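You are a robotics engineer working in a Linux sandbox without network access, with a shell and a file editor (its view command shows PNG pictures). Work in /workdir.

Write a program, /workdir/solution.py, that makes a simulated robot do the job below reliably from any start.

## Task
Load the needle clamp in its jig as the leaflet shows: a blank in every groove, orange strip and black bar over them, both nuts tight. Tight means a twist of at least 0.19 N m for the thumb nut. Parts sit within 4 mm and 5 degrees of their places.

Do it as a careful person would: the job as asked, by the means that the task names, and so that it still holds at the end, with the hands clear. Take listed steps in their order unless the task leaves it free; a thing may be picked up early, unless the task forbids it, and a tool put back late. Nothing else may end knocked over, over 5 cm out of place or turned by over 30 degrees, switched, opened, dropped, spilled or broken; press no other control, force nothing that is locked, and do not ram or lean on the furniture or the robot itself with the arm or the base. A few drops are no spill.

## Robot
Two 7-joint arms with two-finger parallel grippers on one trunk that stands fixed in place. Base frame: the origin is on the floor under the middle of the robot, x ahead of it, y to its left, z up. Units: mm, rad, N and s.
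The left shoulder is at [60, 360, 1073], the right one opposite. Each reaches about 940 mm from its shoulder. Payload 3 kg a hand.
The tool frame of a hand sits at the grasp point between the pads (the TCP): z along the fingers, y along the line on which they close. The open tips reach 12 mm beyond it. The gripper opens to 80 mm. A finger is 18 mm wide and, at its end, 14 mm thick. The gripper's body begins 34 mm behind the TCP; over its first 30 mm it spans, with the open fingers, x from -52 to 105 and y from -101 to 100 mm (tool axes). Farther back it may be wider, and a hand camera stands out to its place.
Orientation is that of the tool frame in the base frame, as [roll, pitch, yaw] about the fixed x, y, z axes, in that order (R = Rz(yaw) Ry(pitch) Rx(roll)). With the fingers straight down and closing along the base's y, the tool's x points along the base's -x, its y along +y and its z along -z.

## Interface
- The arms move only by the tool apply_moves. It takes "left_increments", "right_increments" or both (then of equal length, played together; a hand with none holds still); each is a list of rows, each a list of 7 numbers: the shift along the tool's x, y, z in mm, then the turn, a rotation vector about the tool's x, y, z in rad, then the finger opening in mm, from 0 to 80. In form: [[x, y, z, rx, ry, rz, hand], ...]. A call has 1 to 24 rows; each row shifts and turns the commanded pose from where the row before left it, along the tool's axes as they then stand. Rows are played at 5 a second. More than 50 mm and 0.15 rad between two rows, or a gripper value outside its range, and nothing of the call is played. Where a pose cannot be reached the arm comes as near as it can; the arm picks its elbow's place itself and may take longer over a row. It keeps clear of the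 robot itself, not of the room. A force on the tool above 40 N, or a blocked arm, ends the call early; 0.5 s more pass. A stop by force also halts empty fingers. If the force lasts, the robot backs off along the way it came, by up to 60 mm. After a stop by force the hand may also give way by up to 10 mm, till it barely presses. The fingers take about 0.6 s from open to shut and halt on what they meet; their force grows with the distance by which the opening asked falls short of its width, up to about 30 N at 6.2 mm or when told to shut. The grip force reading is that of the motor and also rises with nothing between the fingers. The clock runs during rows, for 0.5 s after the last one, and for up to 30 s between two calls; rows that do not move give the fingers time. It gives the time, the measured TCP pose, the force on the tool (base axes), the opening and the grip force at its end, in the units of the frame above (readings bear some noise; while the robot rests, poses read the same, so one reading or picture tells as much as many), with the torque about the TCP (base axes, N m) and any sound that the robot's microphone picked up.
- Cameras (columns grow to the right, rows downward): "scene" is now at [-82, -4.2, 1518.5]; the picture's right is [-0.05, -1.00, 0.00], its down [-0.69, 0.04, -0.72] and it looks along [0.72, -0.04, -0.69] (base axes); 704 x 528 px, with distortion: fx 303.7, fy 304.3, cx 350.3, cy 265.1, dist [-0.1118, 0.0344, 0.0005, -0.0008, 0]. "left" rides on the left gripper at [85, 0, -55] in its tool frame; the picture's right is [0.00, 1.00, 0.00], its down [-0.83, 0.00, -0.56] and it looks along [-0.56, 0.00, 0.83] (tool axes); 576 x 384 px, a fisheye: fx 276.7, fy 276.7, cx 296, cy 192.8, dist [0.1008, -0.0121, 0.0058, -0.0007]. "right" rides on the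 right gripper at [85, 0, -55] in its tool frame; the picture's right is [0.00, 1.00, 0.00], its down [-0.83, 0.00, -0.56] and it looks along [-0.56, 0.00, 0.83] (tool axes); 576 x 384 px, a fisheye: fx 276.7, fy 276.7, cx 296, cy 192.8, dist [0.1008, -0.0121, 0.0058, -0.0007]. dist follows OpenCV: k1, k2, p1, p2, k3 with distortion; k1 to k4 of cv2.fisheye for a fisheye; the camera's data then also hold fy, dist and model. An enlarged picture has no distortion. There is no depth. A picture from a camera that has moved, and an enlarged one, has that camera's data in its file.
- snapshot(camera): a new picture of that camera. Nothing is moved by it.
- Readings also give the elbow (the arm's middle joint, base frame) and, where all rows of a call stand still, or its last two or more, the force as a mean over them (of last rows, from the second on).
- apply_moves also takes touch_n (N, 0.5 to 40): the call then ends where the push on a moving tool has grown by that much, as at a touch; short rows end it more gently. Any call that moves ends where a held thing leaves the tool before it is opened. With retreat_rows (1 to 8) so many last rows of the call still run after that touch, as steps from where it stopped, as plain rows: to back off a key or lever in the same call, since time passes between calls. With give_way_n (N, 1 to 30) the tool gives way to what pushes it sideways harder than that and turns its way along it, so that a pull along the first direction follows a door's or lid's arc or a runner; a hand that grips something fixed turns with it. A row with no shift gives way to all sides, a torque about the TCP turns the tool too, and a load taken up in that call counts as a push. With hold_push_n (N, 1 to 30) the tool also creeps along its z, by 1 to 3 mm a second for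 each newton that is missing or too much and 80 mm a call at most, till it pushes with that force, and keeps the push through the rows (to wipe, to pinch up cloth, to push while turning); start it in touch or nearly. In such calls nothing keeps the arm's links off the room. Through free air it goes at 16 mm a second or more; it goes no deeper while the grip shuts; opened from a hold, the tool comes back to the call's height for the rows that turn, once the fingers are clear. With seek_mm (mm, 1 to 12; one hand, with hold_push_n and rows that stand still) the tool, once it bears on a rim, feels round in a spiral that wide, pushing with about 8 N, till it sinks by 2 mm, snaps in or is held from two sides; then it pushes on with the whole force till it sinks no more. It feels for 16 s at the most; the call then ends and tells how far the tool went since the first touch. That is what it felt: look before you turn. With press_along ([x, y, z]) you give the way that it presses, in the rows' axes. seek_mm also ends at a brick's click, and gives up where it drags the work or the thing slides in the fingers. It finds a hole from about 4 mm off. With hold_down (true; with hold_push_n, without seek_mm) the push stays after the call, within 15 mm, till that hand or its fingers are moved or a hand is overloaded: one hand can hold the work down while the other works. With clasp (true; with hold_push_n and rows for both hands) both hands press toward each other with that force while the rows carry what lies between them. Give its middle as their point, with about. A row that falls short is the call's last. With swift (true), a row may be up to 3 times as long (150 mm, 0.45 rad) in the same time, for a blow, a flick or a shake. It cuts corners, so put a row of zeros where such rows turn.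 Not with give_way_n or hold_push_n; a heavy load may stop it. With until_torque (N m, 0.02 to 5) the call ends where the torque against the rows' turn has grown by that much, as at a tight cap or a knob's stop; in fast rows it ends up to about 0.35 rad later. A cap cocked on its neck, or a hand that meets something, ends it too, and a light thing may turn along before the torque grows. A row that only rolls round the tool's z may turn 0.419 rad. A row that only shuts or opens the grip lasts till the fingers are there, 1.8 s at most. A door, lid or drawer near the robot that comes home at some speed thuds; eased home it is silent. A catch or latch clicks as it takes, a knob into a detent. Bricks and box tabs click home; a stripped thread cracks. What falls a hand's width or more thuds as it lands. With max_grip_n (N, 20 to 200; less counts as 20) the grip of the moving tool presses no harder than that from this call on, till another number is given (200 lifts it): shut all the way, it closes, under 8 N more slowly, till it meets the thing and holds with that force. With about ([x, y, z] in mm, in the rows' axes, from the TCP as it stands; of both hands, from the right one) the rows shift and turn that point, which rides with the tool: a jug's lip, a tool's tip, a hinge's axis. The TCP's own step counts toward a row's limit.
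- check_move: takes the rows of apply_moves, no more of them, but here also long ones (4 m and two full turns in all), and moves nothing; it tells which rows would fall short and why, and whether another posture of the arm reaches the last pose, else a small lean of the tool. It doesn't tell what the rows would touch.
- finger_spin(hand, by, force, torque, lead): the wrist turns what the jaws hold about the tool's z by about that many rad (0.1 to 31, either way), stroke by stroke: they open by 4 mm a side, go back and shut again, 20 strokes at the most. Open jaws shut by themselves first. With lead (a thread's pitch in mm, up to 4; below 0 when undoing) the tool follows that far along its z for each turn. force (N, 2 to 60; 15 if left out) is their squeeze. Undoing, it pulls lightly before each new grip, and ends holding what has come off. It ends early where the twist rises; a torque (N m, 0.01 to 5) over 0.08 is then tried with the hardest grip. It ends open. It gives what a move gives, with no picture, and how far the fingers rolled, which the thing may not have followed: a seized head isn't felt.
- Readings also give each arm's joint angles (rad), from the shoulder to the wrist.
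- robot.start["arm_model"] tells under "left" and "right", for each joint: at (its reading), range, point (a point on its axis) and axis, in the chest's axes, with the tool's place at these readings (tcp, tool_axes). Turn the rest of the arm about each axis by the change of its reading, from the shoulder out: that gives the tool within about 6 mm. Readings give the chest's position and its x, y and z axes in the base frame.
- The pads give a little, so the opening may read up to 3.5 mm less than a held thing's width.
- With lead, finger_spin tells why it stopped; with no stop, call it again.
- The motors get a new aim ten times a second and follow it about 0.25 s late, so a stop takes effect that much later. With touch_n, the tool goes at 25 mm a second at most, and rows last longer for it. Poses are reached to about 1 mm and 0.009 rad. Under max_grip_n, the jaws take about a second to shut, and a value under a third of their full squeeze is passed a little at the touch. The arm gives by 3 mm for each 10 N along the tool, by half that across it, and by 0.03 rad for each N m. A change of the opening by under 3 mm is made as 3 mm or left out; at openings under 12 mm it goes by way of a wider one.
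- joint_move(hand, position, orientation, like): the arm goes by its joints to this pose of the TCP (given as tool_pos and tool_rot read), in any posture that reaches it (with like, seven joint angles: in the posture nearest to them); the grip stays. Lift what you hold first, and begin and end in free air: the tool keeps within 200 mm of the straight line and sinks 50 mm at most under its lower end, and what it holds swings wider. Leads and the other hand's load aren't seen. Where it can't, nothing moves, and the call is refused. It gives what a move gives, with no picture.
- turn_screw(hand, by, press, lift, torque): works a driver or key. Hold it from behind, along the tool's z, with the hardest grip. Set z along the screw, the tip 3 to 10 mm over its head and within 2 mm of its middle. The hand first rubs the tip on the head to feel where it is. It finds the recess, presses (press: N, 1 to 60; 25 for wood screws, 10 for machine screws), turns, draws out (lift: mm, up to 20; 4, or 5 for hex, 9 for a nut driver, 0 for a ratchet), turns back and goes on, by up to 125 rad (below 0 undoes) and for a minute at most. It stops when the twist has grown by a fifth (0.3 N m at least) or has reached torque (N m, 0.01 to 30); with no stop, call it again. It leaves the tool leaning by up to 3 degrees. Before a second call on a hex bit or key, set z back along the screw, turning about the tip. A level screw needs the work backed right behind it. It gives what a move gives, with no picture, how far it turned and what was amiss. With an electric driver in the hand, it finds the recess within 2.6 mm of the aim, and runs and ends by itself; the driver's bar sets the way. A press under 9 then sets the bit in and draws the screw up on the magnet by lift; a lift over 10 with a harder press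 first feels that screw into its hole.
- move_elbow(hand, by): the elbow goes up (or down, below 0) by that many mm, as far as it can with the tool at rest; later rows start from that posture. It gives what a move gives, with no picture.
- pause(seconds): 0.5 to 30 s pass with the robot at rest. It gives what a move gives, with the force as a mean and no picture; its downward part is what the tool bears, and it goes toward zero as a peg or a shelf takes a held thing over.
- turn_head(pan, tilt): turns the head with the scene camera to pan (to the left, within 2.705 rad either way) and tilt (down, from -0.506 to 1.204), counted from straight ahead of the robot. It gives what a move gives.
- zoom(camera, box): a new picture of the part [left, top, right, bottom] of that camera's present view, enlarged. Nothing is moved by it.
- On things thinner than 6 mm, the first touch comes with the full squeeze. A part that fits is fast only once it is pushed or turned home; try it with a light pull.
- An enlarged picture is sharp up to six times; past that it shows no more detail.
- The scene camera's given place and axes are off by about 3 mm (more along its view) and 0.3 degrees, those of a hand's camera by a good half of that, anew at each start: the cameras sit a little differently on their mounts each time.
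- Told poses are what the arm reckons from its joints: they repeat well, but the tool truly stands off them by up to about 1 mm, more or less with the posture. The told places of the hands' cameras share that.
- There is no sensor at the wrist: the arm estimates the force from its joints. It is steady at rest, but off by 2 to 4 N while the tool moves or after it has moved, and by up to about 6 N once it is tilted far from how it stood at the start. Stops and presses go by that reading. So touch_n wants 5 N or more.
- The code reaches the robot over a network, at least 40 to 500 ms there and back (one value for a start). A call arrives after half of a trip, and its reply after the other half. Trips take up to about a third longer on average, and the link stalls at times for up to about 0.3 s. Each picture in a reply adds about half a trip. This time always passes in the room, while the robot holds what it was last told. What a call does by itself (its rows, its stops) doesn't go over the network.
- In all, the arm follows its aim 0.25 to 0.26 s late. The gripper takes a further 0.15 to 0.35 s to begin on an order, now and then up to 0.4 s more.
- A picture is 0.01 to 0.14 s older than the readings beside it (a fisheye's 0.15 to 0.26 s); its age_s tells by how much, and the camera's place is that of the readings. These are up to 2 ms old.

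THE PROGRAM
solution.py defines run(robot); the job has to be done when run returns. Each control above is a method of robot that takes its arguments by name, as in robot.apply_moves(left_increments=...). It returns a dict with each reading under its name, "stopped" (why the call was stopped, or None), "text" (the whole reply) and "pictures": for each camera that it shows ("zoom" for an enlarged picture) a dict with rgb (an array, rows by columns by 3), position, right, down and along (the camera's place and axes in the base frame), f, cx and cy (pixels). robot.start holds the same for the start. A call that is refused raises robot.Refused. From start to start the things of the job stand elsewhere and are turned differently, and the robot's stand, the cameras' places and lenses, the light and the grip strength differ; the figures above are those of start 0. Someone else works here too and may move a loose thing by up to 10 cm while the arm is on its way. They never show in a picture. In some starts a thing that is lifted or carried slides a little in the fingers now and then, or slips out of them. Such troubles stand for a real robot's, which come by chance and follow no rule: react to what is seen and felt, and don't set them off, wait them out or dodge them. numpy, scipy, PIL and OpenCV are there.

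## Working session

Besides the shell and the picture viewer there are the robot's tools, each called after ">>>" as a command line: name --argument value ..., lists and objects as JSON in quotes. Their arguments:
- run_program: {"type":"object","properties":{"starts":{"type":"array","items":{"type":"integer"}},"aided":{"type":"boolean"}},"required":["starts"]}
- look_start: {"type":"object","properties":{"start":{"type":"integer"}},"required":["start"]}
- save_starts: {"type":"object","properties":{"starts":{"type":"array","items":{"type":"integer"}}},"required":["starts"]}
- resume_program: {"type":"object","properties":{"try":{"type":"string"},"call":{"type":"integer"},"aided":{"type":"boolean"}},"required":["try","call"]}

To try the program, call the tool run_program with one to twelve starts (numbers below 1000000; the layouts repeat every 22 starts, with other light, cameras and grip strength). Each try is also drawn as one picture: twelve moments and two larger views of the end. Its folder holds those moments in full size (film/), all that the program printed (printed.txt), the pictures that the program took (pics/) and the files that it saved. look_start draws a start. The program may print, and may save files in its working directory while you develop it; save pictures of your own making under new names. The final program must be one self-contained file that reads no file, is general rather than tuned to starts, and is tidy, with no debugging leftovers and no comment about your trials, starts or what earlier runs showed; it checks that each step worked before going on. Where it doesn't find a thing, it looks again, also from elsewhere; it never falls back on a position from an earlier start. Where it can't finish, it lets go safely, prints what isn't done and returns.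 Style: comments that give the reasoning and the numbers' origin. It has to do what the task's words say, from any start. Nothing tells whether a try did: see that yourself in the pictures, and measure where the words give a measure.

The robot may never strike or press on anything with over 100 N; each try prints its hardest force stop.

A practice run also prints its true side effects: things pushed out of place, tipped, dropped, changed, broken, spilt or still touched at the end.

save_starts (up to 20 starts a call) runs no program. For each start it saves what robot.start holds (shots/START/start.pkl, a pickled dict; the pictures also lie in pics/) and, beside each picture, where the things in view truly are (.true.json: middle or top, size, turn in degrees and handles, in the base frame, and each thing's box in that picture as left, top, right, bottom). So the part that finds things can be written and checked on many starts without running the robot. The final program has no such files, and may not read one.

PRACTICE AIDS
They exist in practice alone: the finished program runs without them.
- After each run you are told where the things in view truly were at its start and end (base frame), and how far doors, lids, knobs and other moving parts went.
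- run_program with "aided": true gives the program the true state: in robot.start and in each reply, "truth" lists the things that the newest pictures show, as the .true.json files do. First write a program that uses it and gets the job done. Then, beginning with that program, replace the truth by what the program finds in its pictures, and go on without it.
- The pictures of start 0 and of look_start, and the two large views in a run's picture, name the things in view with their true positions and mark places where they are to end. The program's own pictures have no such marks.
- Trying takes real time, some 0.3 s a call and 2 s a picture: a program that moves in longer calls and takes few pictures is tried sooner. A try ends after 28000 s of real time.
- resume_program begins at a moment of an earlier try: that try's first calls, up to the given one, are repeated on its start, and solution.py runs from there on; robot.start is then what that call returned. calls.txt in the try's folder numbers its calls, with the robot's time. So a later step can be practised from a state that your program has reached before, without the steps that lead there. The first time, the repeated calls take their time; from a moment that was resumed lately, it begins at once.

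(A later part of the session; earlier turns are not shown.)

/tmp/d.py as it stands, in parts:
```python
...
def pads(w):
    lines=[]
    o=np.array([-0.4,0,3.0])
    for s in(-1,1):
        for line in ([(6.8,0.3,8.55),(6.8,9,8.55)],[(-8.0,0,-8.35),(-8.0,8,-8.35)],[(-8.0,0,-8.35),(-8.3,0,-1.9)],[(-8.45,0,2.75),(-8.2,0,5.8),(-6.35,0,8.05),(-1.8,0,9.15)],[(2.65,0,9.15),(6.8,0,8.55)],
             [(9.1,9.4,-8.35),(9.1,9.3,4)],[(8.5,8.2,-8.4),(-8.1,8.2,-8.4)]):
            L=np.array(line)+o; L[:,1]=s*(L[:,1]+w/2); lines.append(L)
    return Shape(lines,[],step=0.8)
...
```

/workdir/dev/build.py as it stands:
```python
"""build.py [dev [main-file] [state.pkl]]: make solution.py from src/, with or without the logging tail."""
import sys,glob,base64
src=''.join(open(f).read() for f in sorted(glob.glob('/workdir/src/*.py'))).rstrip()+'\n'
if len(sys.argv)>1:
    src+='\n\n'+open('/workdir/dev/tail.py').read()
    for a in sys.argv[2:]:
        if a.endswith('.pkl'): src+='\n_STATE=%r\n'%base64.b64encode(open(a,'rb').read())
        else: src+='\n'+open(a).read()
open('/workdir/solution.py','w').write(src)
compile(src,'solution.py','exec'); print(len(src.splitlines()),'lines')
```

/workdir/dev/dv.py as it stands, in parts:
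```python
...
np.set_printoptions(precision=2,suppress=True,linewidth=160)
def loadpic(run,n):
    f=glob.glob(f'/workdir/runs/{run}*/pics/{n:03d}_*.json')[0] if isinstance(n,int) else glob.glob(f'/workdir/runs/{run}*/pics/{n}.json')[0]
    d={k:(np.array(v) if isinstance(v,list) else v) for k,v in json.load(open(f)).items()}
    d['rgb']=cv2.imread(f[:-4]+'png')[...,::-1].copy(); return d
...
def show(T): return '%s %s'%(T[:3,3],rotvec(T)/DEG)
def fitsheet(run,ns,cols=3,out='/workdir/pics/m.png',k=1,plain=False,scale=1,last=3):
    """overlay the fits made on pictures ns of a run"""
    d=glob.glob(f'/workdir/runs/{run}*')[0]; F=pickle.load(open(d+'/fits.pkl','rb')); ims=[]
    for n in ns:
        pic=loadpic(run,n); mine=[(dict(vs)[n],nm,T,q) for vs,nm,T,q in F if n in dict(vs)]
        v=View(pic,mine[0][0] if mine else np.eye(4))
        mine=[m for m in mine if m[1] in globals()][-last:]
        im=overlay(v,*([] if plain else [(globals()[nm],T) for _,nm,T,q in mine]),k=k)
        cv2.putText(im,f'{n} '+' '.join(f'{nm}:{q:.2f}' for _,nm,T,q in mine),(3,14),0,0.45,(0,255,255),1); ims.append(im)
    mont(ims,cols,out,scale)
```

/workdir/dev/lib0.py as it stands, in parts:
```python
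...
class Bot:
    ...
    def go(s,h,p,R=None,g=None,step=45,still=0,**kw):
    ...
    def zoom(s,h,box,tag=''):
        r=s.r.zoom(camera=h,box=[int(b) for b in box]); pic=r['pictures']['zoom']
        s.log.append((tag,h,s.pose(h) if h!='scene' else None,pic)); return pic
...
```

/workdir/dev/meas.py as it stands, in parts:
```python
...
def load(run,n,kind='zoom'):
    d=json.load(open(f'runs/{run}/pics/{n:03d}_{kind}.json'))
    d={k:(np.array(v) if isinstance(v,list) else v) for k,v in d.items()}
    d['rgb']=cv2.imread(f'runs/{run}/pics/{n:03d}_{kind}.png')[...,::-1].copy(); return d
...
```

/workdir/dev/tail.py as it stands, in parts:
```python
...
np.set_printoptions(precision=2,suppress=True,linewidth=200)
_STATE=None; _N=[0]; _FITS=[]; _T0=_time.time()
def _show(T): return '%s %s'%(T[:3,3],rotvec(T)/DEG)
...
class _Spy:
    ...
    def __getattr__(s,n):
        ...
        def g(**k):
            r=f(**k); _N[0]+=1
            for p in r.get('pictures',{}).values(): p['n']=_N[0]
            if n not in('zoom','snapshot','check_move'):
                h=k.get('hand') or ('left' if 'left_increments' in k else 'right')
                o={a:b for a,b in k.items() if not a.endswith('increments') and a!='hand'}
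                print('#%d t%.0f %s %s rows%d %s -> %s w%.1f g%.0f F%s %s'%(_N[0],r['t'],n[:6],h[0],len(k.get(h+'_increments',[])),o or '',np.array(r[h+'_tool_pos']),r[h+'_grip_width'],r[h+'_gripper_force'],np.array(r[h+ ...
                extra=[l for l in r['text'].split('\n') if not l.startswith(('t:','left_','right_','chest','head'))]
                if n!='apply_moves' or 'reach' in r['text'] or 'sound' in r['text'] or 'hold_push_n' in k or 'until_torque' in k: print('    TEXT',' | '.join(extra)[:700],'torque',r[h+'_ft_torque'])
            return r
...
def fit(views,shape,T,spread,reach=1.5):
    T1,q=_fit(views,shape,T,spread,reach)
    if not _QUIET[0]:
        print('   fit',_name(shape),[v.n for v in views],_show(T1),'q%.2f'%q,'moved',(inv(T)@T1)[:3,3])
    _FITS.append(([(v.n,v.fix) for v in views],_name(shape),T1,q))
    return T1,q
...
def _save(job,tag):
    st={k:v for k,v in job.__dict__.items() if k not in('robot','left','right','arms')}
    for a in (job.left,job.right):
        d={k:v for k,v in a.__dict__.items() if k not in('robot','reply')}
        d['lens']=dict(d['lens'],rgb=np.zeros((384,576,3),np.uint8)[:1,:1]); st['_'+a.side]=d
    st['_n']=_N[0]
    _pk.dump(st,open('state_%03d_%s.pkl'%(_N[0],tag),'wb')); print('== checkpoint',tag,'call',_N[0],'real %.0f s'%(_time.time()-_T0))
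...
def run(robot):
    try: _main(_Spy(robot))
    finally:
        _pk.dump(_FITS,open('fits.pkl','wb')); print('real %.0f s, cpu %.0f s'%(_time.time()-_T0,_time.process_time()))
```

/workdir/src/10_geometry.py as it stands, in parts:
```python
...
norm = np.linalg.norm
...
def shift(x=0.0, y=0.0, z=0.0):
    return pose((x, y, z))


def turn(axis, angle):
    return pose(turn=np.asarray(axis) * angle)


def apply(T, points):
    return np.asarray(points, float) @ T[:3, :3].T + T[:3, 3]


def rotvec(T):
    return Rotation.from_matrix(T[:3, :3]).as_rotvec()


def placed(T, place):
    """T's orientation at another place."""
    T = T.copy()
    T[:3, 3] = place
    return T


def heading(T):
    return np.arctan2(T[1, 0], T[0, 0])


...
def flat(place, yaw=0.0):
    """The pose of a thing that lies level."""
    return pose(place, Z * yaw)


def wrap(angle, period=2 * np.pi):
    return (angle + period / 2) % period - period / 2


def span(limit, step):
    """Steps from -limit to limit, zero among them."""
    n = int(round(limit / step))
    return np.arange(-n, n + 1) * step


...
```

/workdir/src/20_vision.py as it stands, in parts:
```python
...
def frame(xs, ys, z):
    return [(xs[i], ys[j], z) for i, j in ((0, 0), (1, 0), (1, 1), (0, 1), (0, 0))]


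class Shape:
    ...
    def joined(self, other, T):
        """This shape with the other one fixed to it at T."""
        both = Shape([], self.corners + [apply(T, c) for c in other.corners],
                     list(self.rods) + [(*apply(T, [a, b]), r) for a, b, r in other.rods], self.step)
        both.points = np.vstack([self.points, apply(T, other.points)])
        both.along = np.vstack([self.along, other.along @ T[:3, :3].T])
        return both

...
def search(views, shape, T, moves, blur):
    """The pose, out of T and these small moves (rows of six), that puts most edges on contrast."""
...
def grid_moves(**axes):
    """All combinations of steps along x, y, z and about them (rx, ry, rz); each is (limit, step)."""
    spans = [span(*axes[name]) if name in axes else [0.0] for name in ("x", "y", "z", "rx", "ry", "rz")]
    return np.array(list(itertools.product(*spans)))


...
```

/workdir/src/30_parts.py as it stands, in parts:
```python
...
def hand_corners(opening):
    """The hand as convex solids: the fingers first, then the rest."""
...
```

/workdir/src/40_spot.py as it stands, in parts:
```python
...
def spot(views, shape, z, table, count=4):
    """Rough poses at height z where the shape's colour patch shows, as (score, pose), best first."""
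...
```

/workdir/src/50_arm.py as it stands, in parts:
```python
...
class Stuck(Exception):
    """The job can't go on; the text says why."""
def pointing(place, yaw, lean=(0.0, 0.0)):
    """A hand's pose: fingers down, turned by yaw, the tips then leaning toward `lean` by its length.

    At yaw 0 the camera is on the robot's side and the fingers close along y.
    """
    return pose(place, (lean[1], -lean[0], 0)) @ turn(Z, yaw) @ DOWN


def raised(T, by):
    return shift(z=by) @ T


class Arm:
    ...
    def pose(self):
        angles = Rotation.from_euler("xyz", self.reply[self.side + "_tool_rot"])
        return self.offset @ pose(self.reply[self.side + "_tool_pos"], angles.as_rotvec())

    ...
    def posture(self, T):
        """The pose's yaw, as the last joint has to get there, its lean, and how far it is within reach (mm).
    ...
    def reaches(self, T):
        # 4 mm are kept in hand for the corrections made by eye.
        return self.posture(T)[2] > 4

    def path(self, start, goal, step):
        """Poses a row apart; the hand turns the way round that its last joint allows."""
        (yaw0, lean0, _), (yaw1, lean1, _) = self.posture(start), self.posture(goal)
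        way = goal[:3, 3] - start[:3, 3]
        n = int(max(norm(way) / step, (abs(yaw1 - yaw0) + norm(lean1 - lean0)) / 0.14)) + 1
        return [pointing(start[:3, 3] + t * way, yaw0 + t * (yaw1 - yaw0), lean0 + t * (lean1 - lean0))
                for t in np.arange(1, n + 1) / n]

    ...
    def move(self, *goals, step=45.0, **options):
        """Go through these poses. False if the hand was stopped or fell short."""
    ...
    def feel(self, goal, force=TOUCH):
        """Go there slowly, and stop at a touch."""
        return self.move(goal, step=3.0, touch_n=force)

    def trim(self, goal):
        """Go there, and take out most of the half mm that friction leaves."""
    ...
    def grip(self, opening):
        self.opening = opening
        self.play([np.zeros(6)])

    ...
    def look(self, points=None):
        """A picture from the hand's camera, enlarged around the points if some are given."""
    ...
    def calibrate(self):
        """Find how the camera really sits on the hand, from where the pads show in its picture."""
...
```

```bash
cd /workdir; cat > src/60_bench.py <<'E'
# ---------------------------------------------------------------------------
# What is where, and how a hand gets there.
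# ---------------------------------------------------------------------------

SHAPES = {"jig": JIG, "jaw": JAW, "strip": STRIP, "bar": BAR, "nut": NUT, "blank": BLANK,
          "pallet": PALLET, "rest": REST}
FOUND = 0.55  # the share of its edges that a part has to show
TRIES = 5


def shape_of(name):
    return SHAPES[name.split()[0]]


def bounds(shape, T):
    return apply(T, np.vstack(shape.corners))


def refine(views, shape, T, slack, rise=1.0):
    """Fit a part that lies level, within `slack` mm of T and about `rise` mm of its height."""
    swing = 1e-6 if shape is NUT else slack / norm(shape.points[:, :2], axis=1).max()
    moves = grid_moves(x=(slack, slack / 8), y=(slack, slack / 8), rz=(swing, swing / 6))
    T = search(views, shape, T, moves, slack / 10)
    # It may seem tilted by as much as the camera is, some 0.2 degrees.
    return fit(views, shape, T, [slack, slack, rise, 0.004, 0.004, swing], max(1.2, slack / 6))


def level(T):
    return flat(T[:3, 3], heading(T))


@functools.lru_cache(None)
def hand_cloud(opening):
    """Points all over the hand, with 3 mm to spare around all but the fingers."""
    points = []
    for i, corners in enumerate(hand_corners(opening)):
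        spare, step = (0, 2) if i < 6 else (3, 4)
        corners = corners + spare * np.sign(corners - corners.mean(0))
        for a, b, c in corners[ConvexHull(corners).simplices]:
            n = int(max(norm(b - a), norm(c - a), norm(c - b)) / step) + 1
            u, v = (w[np.add(*np.mgrid[:n + 1, :n + 1]) <= n] / n for w in np.mgrid[:n + 1, :n + 1])
            cloud = a + np.outer(u, b - a) + np.outer(v, c - a)
            points.append(cloud[np.unique(np.round(cloud / step), axis=0, return_index=True)[1]])
    return np.vstack(points)


class Relief:
    """The height of what stands on the table, mm by mm, widened by 2 mm."""

    def __init__(self, table, things):
        self.heights = np.full(np.ptp(AREA, axis=0).astype(int), table, np.float32)
        solids = [apply(T, c) for name, T in things.items() for c in shape_of(name).corners]
        for solid in sorted(solids, key=lambda s: s[:, 2].max()):
            outline = cv2.convexHull(np.rint(solid[:, :2] - AREA[0])[:, ::-1].astype(np.int32))
            cv2.fillConvexPoly(self.heights, outline, float(solid[:, 2].max()))
        self.heights = cv2.dilate(self.heights, cv2.getStructuringElement(cv2.MORPH_ELLIPSE, (5, 5)))

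    def gap(self, points):
        """How far these points can sink before one of them touches."""
        cells = np.clip(np.rint(points[:, :2] - AREA[0]).astype(int), 0, np.array(self.heights.shape) - 1)
        return (points[:, 2] - self.heights[cells[:, 0], cells[:, 1]]).min()


class Bench:
    """Knows the things on the table, finds them anew, and moves the hands among them."""

    def __init__(self, robot):
        self.robot = robot
        self.left, self.right = Arm(robot, "left"), Arm(robot, "right")
        self.table = 750.0  # a usual height, until it is measured
        self.jig = None
        self.seated = {}  # poses in the jig's frame
        self.loose = {}  # poses in the base frame

    def things(self, *but):
        known = {"jig": self.jig, **self.loose, **{name: self.jig @ T for name, T in self.seated.items()}}
        return {name: T for name, T in known.items() if name not in but and T is not None}

    def among(self, view, things):
        """The view, with these things as screens."""
        view = copy.copy(view)
        view.screens = view.screens + [(T, shape_of(name).solids) for name, T in things.items()]
        return view

    def travel(self, arm, goal, load=np.zeros((0, 3))):
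        """Go up, across and down to a pose, with a load given by its corners in the tool's frame."""
        start = arm.pose
        ways = [start, goal]
        if abs(arm.posture(start)[0] - arm.posture(goal)[0]) > 0.7:
            # A big turn is made where the camera can't swing into the leaflet behind the parts.
            middle = (start[:3, 3] + goal[:3, 3]) / 2
            middle[0] = min(middle[0], start[0, 3], goal[0, 3], 700)
            ways = [start, placed(start, middle), placed(goal, middle), goal]
            if max(start[0, 3], goal[0, 3]) <= 700:
                ways = [start, goal]
        # The tallest thing is a stud in the jig; 10 mm are kept over that.
        points = np.vstack(hand_corners(arm.opening) + [load])
        hang = max(T[2, 3] - apply(T, points)[:, 2].min()
                   for a, b in zip(ways, ways[1:]) for T in [a] + arm.path(a, b, 45))
        height = self.table + PLATE + STUD_TOP + 10 + hang
        ways = [raised(T, max(0, height - T[2, 3])) for T in ways] + [goal]
        return arm.move(*[b for a, b in zip([start] + ways, ways) if not np.allclose(a, b)])

    def park(self, arm, y=330.0):
        """Stand back on the hand's own side, from where its camera has the whole table in view."""
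        self.travel(arm, pointing((490, arm.sign * y, self.table + 270), 0))

    def find_jig(self):
        """Find the jig, and with it the table's height, where the two cameras' sight lines meet."""
        views = [arm.look() for arm in (self.left, self.right)]
        for _ in range(2):
            seen = [spot([view], JIG, self.table + PLATE, self.table, 1) for view in views]
            if not all(seen):
                return False
            (a, b), (p, q) = [view.eye for view in views], [found[0][1][:3, 3] for found in seen]
            s, t = np.linalg.lstsq(np.stack([p - a, b - q], 1), b - a, rcond=None)[0]
            self.jig = placed(seen[1][0][1], (a + s * (p - a) + b + t * (q - b)) / 2)
            self.table = self.jig[2, 3] - PLATE
        views = [arm.look(bounds(JIG, self.jig)) for arm in (self.left, self.right)]
        fits = []
        for T in (self.jig, self.jig @ shift(x=-75) @ turn(Z, np.pi)):
            T = search(views, JIG, T, grid_moves(x=(14, 2), y=(14, 2), z=(14, 2), rz=(0.06, 0.02)), 1.5)
            fits.append(fit(views, JIG, T, [5, 5, 5, 0.004, 0.004, 0.03], 2.5))
        T, share = max(fits, key=lambda found: found[1])
        self.jig, self.table = level(T), T[2, 3] - PLATE
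        return share > FOUND

    def find_in(self, arm, view, name):
        """Look for a loose thing all over a view, and take a closer look at each likely spot."""
        shape, others = shape_of(name), self.things(name)
        twins = [T[:3, 3] for other, T in others.items() if shape_of(other) is shape]
        for z in self.table + np.array([CARRIER, 0] if shape in (STRIP, BAR) else [0]):
            for _, T in spot([view], shape, z, self.table, 3):
                if any(norm(T[:2, 3] - twin[:2]) < 15 for twin in twins):
                    continue
                close = [self.among(arm.look(bounds(shape, T)), others)]
                ways = [T, T @ shift(x=49) @ turn(Z, np.pi)] if shape is JAW else [T]
                T, share = max((refine(close, shape, way, 10) for way in ways), key=lambda found: found[1])
                if share > FOUND:
                    self.loose[name] = level(T)
                    return True
        return False

    def find(self, name, arm):
        """Find a loose thing: from where the hand is, then from further back with either hand."""
        self.loose.pop(name, None)
        other = self.left if arm is self.right else self.right
        for eye, y in ((arm, None), (arm, 330), (other, 330), (arm, 130), (arm, 480), (other, 130)):
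            if y:
                self.park(eye, y)
            found = self.find_in(eye, eye.look(), name)
            if eye is other and y != 330:
                self.park(other)
            if found:
                return
        raise Stuck(f"the {name} is nowhere to be seen")

    def survey(self):
        for arm in (self.left, self.right):
            arm.calibrate()
        for y in (250, 150, 380):
            for arm in (self.left, self.right):
                self.park(arm, y)
            if self.find_jig():
                break
        else:
            raise Stuck("the jig is nowhere to be seen")
        # What is missed here is looked for again when its turn comes.
        for arm, names in ((self.right, ("jaw", "strip", "bar", "rest", "nut 0", "nut 1")), (self.left, ("pallet",))):
            view = arm.look()
            for name in names:
                self.find_in(arm, view, name)
        self.park(self.left)

    def register(self, view):
        """Fit the jig, with the clamp as far as it is built, to this view. False if it doesn't show."""
        whole = JIG
        for name in ("jaw", "strip", "bar"):
            if name in self.seated:
                whole = whole.joined(shape_of(name), self.seated[name])
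        T, share = refine([view], whole, level(self.jig), 4, rise=2.0)
        if share > FOUND - 0.1:
            self.jig = T
        return share > FOUND - 0.1


E
sed -i '1s/.*/import copy\nimport functools\nimport itertools/' src/10_geometry.py
cat > src/70_job.py <<'E'
class Job(Bench):
    pass
E
cat > dev/m_survey.py <<'E'
def _main(robot):
    job=Job(robot); job.survey()
    print('table',job.table)
    for k,T in job.things().items(): print(k,_show(T))
    _save(job,'survey')
    p=robot.zoom(camera='scene',box=[330,180,420,240])
E
python dev/build.py dev dev/m_survey.py; python - <<'E'
exec(open('/workdir/dev/dv.py').read())
import time; t=time.time(); print(hand_cloud(40).shape,time.time()-t)
E
```

```text
956 lines
(16134, 3) 0.10378479957580566
```

>>> run_program --starts '[0]'

```text
start 0: the program ran to its end; ended at 20 s after 17 calls; force stops 0; side effects: none; picture: runs/007_start0/film.png
truly, at the start (base frame, mm): grooved clamp jaw middle [639.0, -316.0, 761.0], turned -78.0 degrees; needle blank middle [709.0, 307.0, 762.0], turned -90.0 degrees; needle blank middle [710.0, 289.0, 762.0], turned -90.0 degrees; needle blank middle [711.0, 271.0, 762.0], turned -90.0 degrees; needle blank middle [708.0, 253.0, 762.0], turned -90.0 degrees; needle blank middle [709.0, 235.0, 762.0], turned -90.0 degrees; needle blank middle [710.0, 217.0, 762.0], turned -90.0 degrees; needle blank middle [708.0, 199.0, 762.0], turned -90.0 degrees; needle blank middle [709.0, 181.0, 762.0], turned -90.0 degrees; needle blank middle [710.0, 163.0, 762.0], turned -90.0 degrees; needle blank middle [708.0, 145.0, 762.0], turned -90.0 degrees; pressure strip middle [748.0, -381.0, 763.0], turned -95.0 degrees; clamp bar middle [807.0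, -386.0, 765.0], turned -95.0 degrees; thumb nut middle [877.0, -288.0, 746.0], turned -110.0 degrees; thumb nut middle [899.0, -339.0, 746.0], turned -83.0 degrees; blank pallet middle [709.0, 226.0, 752.0], turned -90.0 degrees
truly, at the end (base frame, mm): grooved clamp jaw middle [639.0, -316.0, 761.0], turned -78.0 degrees; needle blank middle [709.0, 307.0, 762.0], turned -90.0 degrees; needle blank middle [710.0, 289.0, 762.0], turned -90.0 degrees; needle blank middle [711.0, 271.0, 762.0], turned -90.0 degrees; needle blank middle [708.0, 253.0, 762.0], turned -90.0 degrees; needle blank middle [709.0, 235.0, 762.0], turned -90.0 degrees; needle blank middle [710.0, 217.0, 762.0], turned -90.0 degrees; needle blank middle [708.0, 199.0, 762.0], turned -90.0 degrees; needle blank middle [709.0, 181.0, 762.0], turned -90.0 degrees; needle blank middle [710.0, 163.0, 762.0], turned -90.0 degrees; needle blank middle [708.0, 145.0, 762.0], turned -90.0 degrees; pressure strip middle [748.0, -381.0, 763.0], turned -95.0 degrees; clamp bar middle [807.0, -386.0, 765.0], turned -95.0 degrees; thumb nut middle [877.0, -288.0, 746.0], turned -110.0 degrees; thumb nut middle [899.0, -339.0, 746.0], turned -83.0 degrees; blank pallet middle [709.0, 226.0, 752.0], turned -90.0 degrees
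   fit shape [0] [ 649.19  252.79 1009.61] [  0.01 179.71   0.08] q0.98 moved [ 0.21 -0.17  0.04]
   fit shape [0] [ 482.43 -253.33 1082.21] [ -0.09 179.87  -0.15] q0.99 moved [ 0.32  0.18 -0.18]
#1 t2 apply_ l rows5  -> [ 490.3  251.1 1020.3] w79.9 g0 F[ 1.3 -0.6 -0.4] 
#2 t3 apply_ r rows3  -> [ 489.8 -249.5 1019.4] w79.9 g0 F[-2.2  1.   1. ] 
   fit JIG [5, 6] [816.2  -50.73 751.05] [-0.07  0.15 -0.17] q0.69 moved [-0.6  -0.02  0.46]
   fit JIG [5, 6] [735.86 -51.19 750.13] [ -0.23  -0.12 179.93] q0.42 moved [-2.15  1.57 -0.45]
   fit JAW [8] [ 685.3  -315.51  742.42] [  -0.02    0.03 -169.83] q0.17 moved [-0.67  0.36 -0.63]
   fit JAW [8] [ 639.01 -315.73  740.67] [-0.24  0.   12.28] q0.92 moved [ 1.82 -0.99 -2.38]
   fit STRIP [9] [ 746.75 -381.32  761.64] [ 0.21 -0.44 -4.28] q0.99 moved [ 1.69 -0.67 -1.41]
   fit BAR [10] [ 804.18 -386.18  762.98] [-0.01 -0.1  -4.61] q0.70 moved [-0.01 -0.38 -0.08]
   fit REST [11] [700.43 212.99 745.68] [ 0.04 -0.11 -0.25] q0.64 moved [-1.69 -3.36  2.62]
   fit NUT [12] [ 896.39 -338.17  742.71] [-0.  -0.1 -0. ] q0.91 moved [ 0.64  0.08 -0.34]
   fit NUT [13] [ 874.38 -287.98  742.69] [ 0.02 -0.08 -0.  ] q0.92 moved [ 0.13  0.27 -0.36]
   fit PALLET [15] [710.68 225.77 741.89] [ 0.   -0.78 -0.32] q0.86 moved [ 1.64  0.12 -1.16]
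#16 t20 apply_ l rows3  -> [ 490.1  330.4 1013.4] w79.9 g0 F[ 0.9 -1.1  0.4] 
table 743.0513224099325
jig [816.2  -50.73 751.05] [ 0.    0.   -0.17]
jaw [ 639.01 -315.73  740.67] [ 0.    0.   12.28]
strip [ 746.75 -381.32  761.64] [ 0.    0.   -4.28]
bar [ 804.18 -386.18  762.98] [ 0.    0.   -4.61]
rest [700.43 212.99 745.68] [ 0.    0.   -0.25]
nut 0 [ 896.39 -338.17  742.71] [ 0.  0. -0.]
nut 1 [ 874.38 -287.98  742.69] [ 0.  0. -0.]
pallet [710.68 225.77 741.89] [ 0.    0.   -0.32]
== checkpoint survey call 16 real 34 s
real 35 s, cpu 15 s
```

```bash
cd /workdir; python - <<'E'
exec(open('/workdir/dev/dv.py').read())
fitsheet('007',[5,6,7,8,10,15],3,last=2)
E
```

```text
Traceback (most recent call last):
  File "<stdin>", line 2, in <module>
  File "<string>", line 30, in fitsheet
  File "<string>", line 7, in loadpic
IndexError: list index out of range
```

View /workdir/pics/m.png

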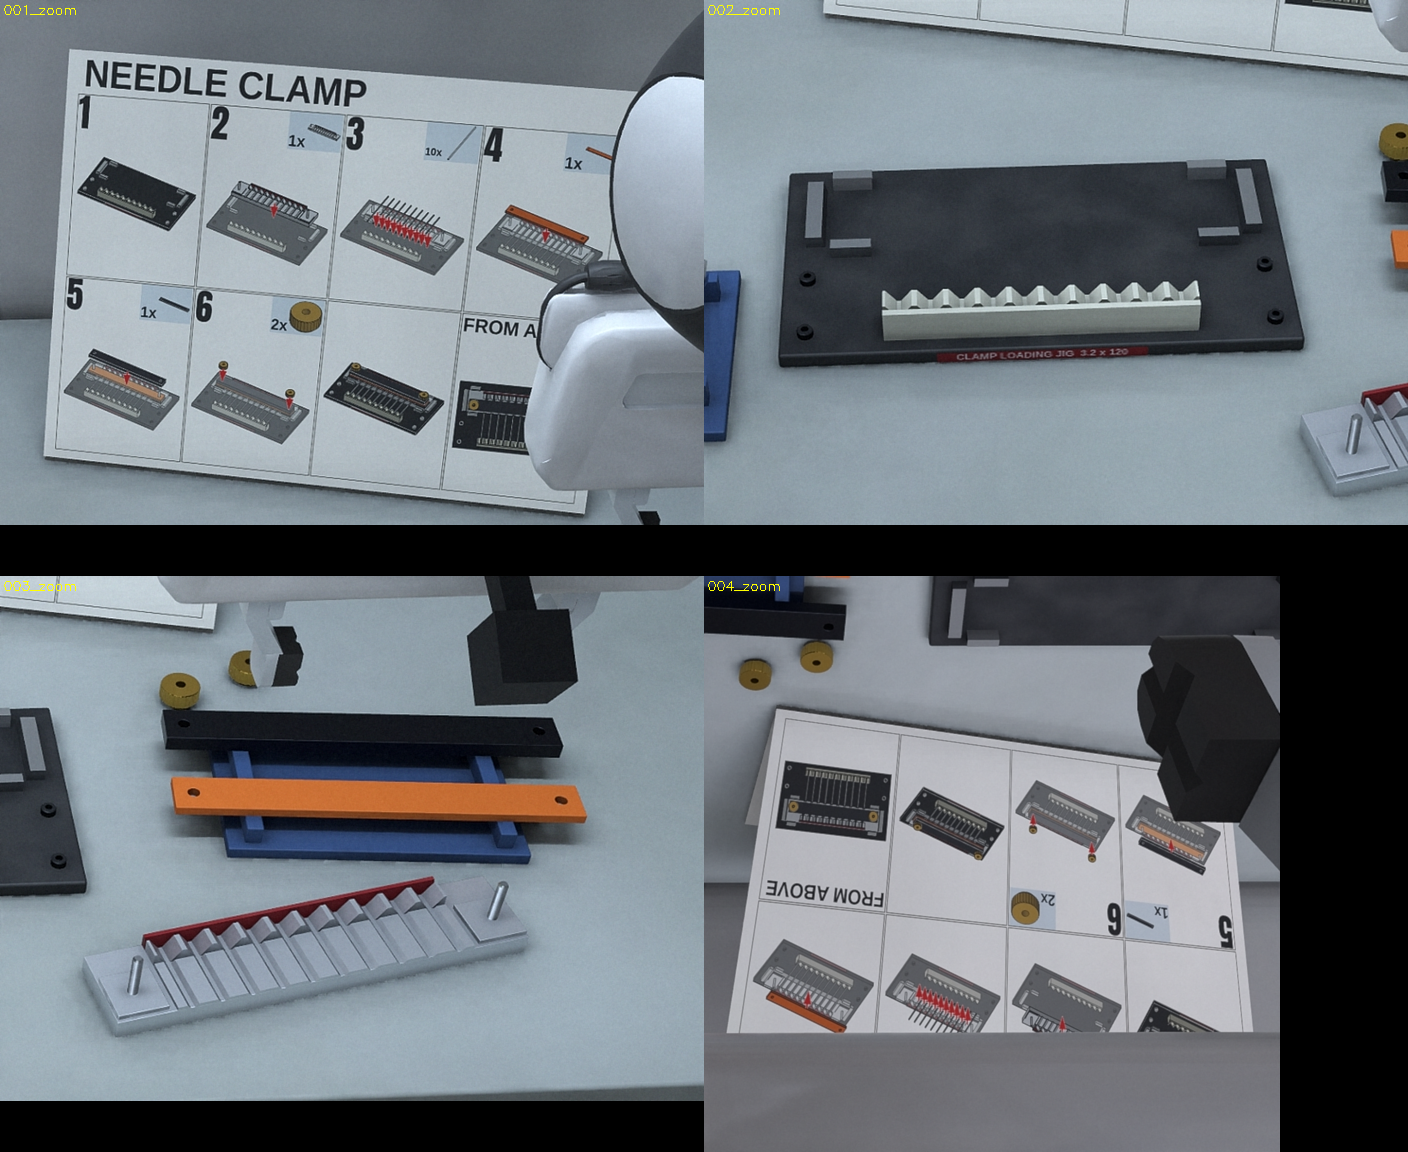

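View /workdir/runs/007_start0/pics/017_zoom.png

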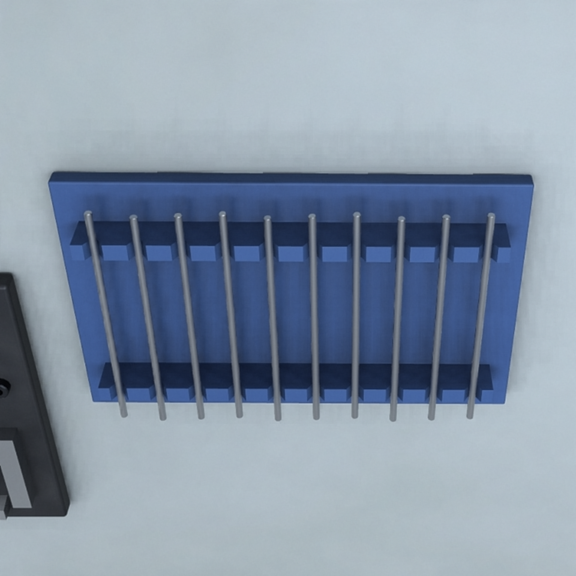

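```bash
cd /workdir; ls runs/007_start0/pics | grep png | tr '\n' ' '; cat runs/007_start0/calls.txt | tr '\n' ';'; ls runs/007_start0
```

```text
000_left.png 000_right.png 000_scene.png 003_left.png 004_right.png 005_zoom.png 007_zoom.png 008_right.png 009_zoom.png 010_zoom.png 011_zoom.png 013_zoom.png 014_zoom.png 015_zoom.png 016_left.png 017_zoom.png 019_zoom.png 1 1.7 s apply_moves;2 2.9 s apply_moves;3 3.0 s snapshot;4 3.1 s snapshot;5 8.9 s zoom;6 9.0 s zoom;7 9.9 s snapshot;8 12.1 s zoom;9 13.6 s zoom;10 15.2 s zoom;11 16.3 s zoom;12 16.8 s zoom;13 17.2 s zoom;14 17.4 s snapshot;15 18.5 s zoom;16 19.9 s apply_moves;17 20.0 s zoom;calls.txt
film
film.png
fits.pkl
pics
printed.txt
solution.py
state_016_survey.pkl
```

```bash
cd /workdir; df -h . | tail -1; python - <<'E'
p='/workdir/dev/tail.py'; s=open(p).read()
s=s.replace("for p in r.get('pictures',{}).values(): p['n']=_N[0]","for p in r.get('pictures',{}).values(): p['n']=_N[0]; _PICS.append(_N[0])")
s=s.replace("_FITS=[];","_FITS=[]; _PICS=[];").replace("_pk.dump(_FITS,open('fits.pkl','wb'));","_pk.dump(_FITS,open('fits.pkl','wb')); _pk.dump(_PICS,open('pics.pkl','wb'));")
open(p,'w').write(s)
p='/workdir/dev/dv.py'; s=open(p).read()
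s=s.replace("def loadpic(run,n):\n","""def callpic(run,n):
    d=glob.glob(f'/workdir/runs/{run}*')[0]; ns=pickle.load(open(d+'/pics.pkl','rb'))
    fs=sorted(glob.glob(d+'/pics/*_*.png'),key=lambda f:int(os.path.basename(f).split('_')[0]))[-len(ns):]
    return loadpic(run,os.path.basename(fs[ns.index(n)])[:-4])
def loadpic(run,n):
""").replace("pic=loadpic(run,n); mine","pic=callpic(run,n); mine")
open(p,'w').write(s)
import pickle; pickle.dump([3,4,5,6,7,8,9,10,11,12,13,14,15,17],open('/workdir/runs/007_start0/pics.pkl','wb'))
exec(open('/workdir/dev/dv.py').read())
fitsheet('007',[5,6,7,8,10,17],3,last=2)
E
```

```text
/dev/vda        252G  1.5G   80G   2% /
```

View /workdir/pics/m.png

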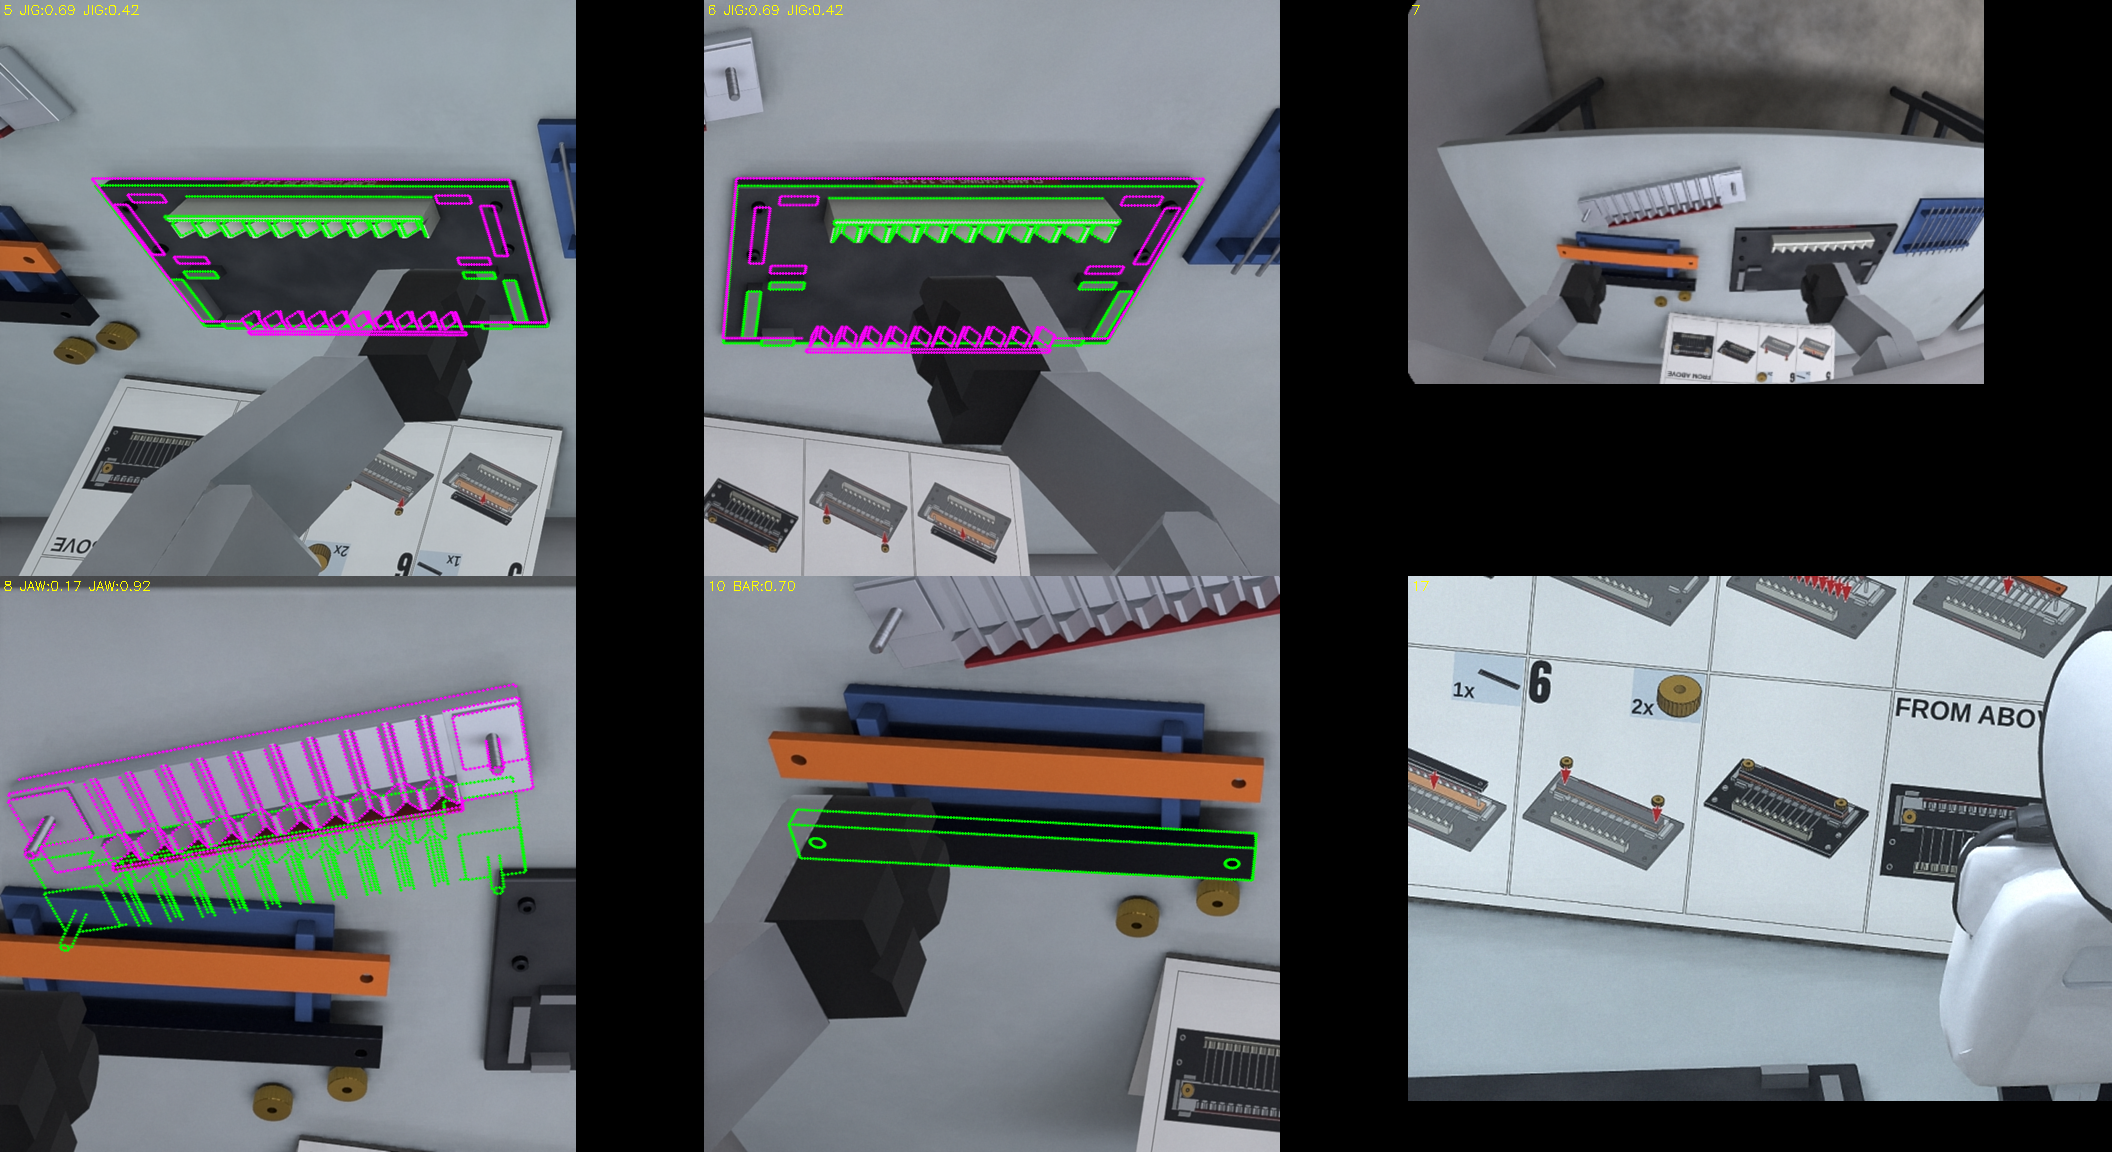

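```bash
cd /workdir; python - <<'E'
p='/workdir/src/60_bench.py'; s=open(p).read()
s=s.replace("self.travel(arm, pointing((490, arm.sign * y, self.table + 270), 0))",
"# The lean takes the fingers out of the line of sight to the table's far side.\n        self.travel(arm, pointing((500, arm.sign * y, self.table + 300), 0, (0.27, 0)))")
s=s.replace("""        twins = [T[:3, 3] for other, T in others.items() if shape_of(other) is shape]
""","""        twins = [T[:3, 3] for other, T in others.items()
                 if LOOKS.get(shape_of(other), [None])[0] == LOOKS[shape][0]]
""").replace("if any(norm(T[:2, 3] - twin[:2]) < 15 for twin in twins):","if any(norm(T[:2, 3] - twin[:2]) < max(15, LOOKS[shape][2][2]) for twin in twins):")
s=s.replace("""((self.right, ("jaw", "strip", "bar", "rest", "nut 0", "nut 1")), (self.left, ("pallet",))):""","""((self.left, ["pallet"]), (self.right, ["jaw", "strip", "bar", "rest", "nut 0", "nut 1"])):""")
s=s.replace('''class Relief:''','''def grasp(place, yaw, nod=0.0, cant=0.0):
    """A hand's pose from above, in degrees: `nod` turns it about the line on which the fingers
    close and lifts the camera's side, `cant` tips that line."""
    return flat(place, yaw * DEG) @ DOWN @ turn(X, -cant * DEG) @ turn(Y, nod * DEG)


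def tips_at(T, height, opening):
    """The pose, raised or lowered till the fingertips' lowest corner is at this height."""
    return raised(T, height - apply(T, np.vstack(hand_corners(opening)[:6]))[:, 2].min())


class Relief:''')
s=s.replace('''    def register(self, view):''','''    def clear_grasp(self, arm, grasps, opening, ends):
        """The first of the grasps that is in reach and clear at each end (the part's pose, a relief)."""
        for G in grasps:
            if all(arm.reaches(T @ G) and arm.reaches(raised(T @ G, 40)) for T, _ in ends) and \\
                    all(relief.gap(apply(T @ G, hand_cloud(opening))) > 0.4 for T, relief in ends):
                return G
        return None

    def look_again(self, arm, name):
        """Fit a loose thing to a new picture, or find where it has gone. True if it was still in place."""
        shape, was = shape_of(name), self.loose[name]
        view = self.among(arm.look(bounds(shape, was)), self.things(name))
        T, share = refine([view], shape, was, 8, rise=0.7 if shape is NUT else 2.0)
        if share > FOUND and abs(T[2, 3] - was[2, 3]) < 6:
            self.loose[name] = level(T)
            return True
        self.find(name, arm)
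        return False

    def register(self, view):''')
open(p,'w').write(s)
E
cat > src/70_job.py <<'E'
# ---------------------------------------------------------------------------
# The job.
# ---------------------------------------------------------------------------

def flat_grasps(name):
    """Ways to hold the jaw, the strip or the bar across its width, the best first.

    The middle keeps the weight from twisting it. The nod lifts the camera for a better
    view and, like the cant, brings the wrist nearer to the shoulder.
    """
    width = np.ptp(np.vstack(SHAPES[name].corners)[:, 0])
    depths = {"jaw": [2.0], "strip": [-1.0, 1.0], "bar": [0.5, 1.2]}[name]
    ways = itertools.product(span(45, 15), (10, 20, 27), (0, 2, 4, 7, 10), depths)
    ways = sorted(ways, key=lambda w: abs(w[0]) / 6 + abs(w[1] - 22) / 6 + w[2] + w[3])
    return [tips_at(grasp((0, along, 0), -90, nod, cant), depth, width) for along, nod, cant, depth in ways]


class Job(Bench):
    def seat(self, name):
        """Where the jaw, the strip or the bar belongs, in the jig's frame."""
        if name == "jaw":
            return np.eye(4)
        return self.seated["jaw"] @ shift(x=STUDS[0, 0], z=STRIP_SEAT + (name == "bar") * STRIP_THICK)

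    def take_flat(self, arm, name):
        """Pick the part up. Gives its pose in the tool's frame, or None."""
        width = np.ptp(np.vstack(SHAPES[name].corners)[:, 0])
        opening = round(width + 11)

        def plan():
            T = self.loose[name]
            if name != "jaw":  # either way round will do
                T = self.loose[name] = flat(T[:3, 3], wrap(heading(T) - heading(self.jig), np.pi) + heading(self.jig))
            # The strip and the bar can be let go from higher up: the studs lead them.
            there = raised(self.jig @ self.seat(name), 0 if name == "jaw" else 8)
            ends = [(T, Relief(self.table, self.things())),
                    (there, Relief(self.table, {**self.things(), name: there}))]
            G = self.clear_grasp(arm, flat_grasps(name), opening, ends)
            if G is None:
                raise Stuck(f"there is no room to take the {name}")
            return T @ G

        if name not in self.loose:
            self.find(name, arm)
        arm.opening = opening
        self.travel(arm, raised(plan(), 75))
        if not self.look_again(arm, name):
            return None
        goal = plan()
        if not (arm.move(raised(goal, 24)) and arm.feel(goal)):
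            arm.move(raised(arm.pose, 40))
            return None
        arm.trim(goal)
        arm.grip(0)
        # The pads give, so the reading may lie up to 3.5 mm under the width.
        if not width - 5 < arm.width < width + 2:
            arm.grip(opening)
            arm.move(raised(arm.pose, 40))
            return None
        held = inv(arm.pose) @ self.loose.pop(name)
        held[1, 3] = 0  # the fingers have centred it
        return held

    def in_hand(self, view, name, held):
        """Where the held part is in this view, or None. It can slide and turn between the pads."""
        shape = SHAPES[name]
        T, share = fit([view], shape, view.hand @ held, [1, 3, 2, 0.04, 0.03, 0.01], 2.0)
        if share < 0.7:
            moves = grid_moves(y=(16, 1), z=(8, 1), rx=(0.2, 0.0125))
            other = fit([view], shape, search([view], shape, view.hand @ held, moves, 0.7),
                        [1, 3, 2, 0.04, 0.03, 0.01], 2.0)
            T, share = max((T, share), other, key=lambda found: found[1])
        return T if share > FOUND - 0.1 else None

    def set_flat(self, arm, name, held):
        """Carry the part over its seat, line it up by eye, lower it and let go."""
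        corners = np.vstack(SHAPES[name].corners)
        # It hovers 7 mm over what it has to find: the pocket's blocks or the studs.
        hover = (8 if name == "jaw" else STUD_TOP) + 7 - self.seat(name)[2, 3]
        arm.move(raised(arm.pose, 12), step=4)
        self.travel(arm, raised(self.jig @ self.seat(name) @ inv(held), hover), apply(held, corners))
        for _ in range(2 * TRIES):
            view = arm.look()
            T = self.in_hand(view, name, held)
            if T is None or not self.register(self.among(view, {name: T})):
                break
            held = inv(view.hand) @ T
            # A tilt about its length is the hand's cant, which is needed to reach.
            seat = self.jig @ self.seat(name)
            seat = seat @ turn(Y, rotvec(inv(seat) @ T)[1])
            goal = seat @ inv(T) @ arm.pose
            off = apply(raised(seat, hover), corners) - apply(T, corners)
            print("   off", np.abs(off).max(0), _show(held))
            if np.abs(off[:, :2]).max() > 1.5 or np.abs(off[:, 2]).max() > 3:
                arm.move(raised(goal, hover))
                continue
            arm.trim(raised(goal, hover - 2))
            # The far finger has to stay over the jaw's teeth, which are 20 mm high.
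            if name != "jaw":
                goal = max(goal, tips_at(goal, self.jig[2, 3] + 21, arm.width), key=lambda G: G[2, 3])
            arm.feel(raised(goal, -2 if name == "jaw" else 0), 9)
            # The lead-ins reach 5 mm down; from there the part finds its own way.
            if arm.pose[2, 3] < goal[2, 3] + 3:
                break
            arm.move(placed(arm.pose, (*arm.pose[:2, 3], goal[2, 3] + hover)))
        arm.grip(round(np.ptp(corners[:, 0]) + 11))
        arm.move(raised(arm.pose, 70))

    def is_seated(self, arm, name):
        """Look whether the part lies in its place, and note how."""
        view, shape = arm.look(), SHAPES[name]
        if not self.register(self.among(view, {name: self.jig @ self.seat(name)})):
            return False
        T, share = fit([self.among(view, self.things("jig", "jaw"))], shape, self.jig @ self.seat(name),
                       [1, 1, 2, 0.02, 0.02, 0.01], 2.0)
        corners = np.vstack(shape.corners)
        off = apply(inv(self.jig) @ T, corners) - apply(self.seat(name), corners)
        print("   seated off", off.min(0), off.max(0))
        if share < FOUND or np.abs(off).max() > 2.5:
            return False
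        T = inv(self.jig) @ T
        self.seated[name] = flat((*T[:2, 3], self.seat(name)[2, 3]), heading(T))
        return True

    def install(self, name):
        arm = self.right
        for _ in range(TRIES):
            held = self.take_flat(arm, name)
            if held is not None:
                self.set_flat(arm, name, held)
                if self.is_seated(arm, name):
                    self.table = self.jig[2, 3] - PLATE
                    return
        raise Stuck(f"the {name} is not in its place")


E
cat > dev/m_flats.py <<'E'
def _main(robot):
    job=Job(robot); job.survey()
    for k,T in job.things().items(): print(k,_show(T))
    for n in('jaw','strip','bar'): job.install(n)
    _save(job,'flats')
E
python dev/build.py dev dev/m_flats.py
```

```text
1119 lines
```

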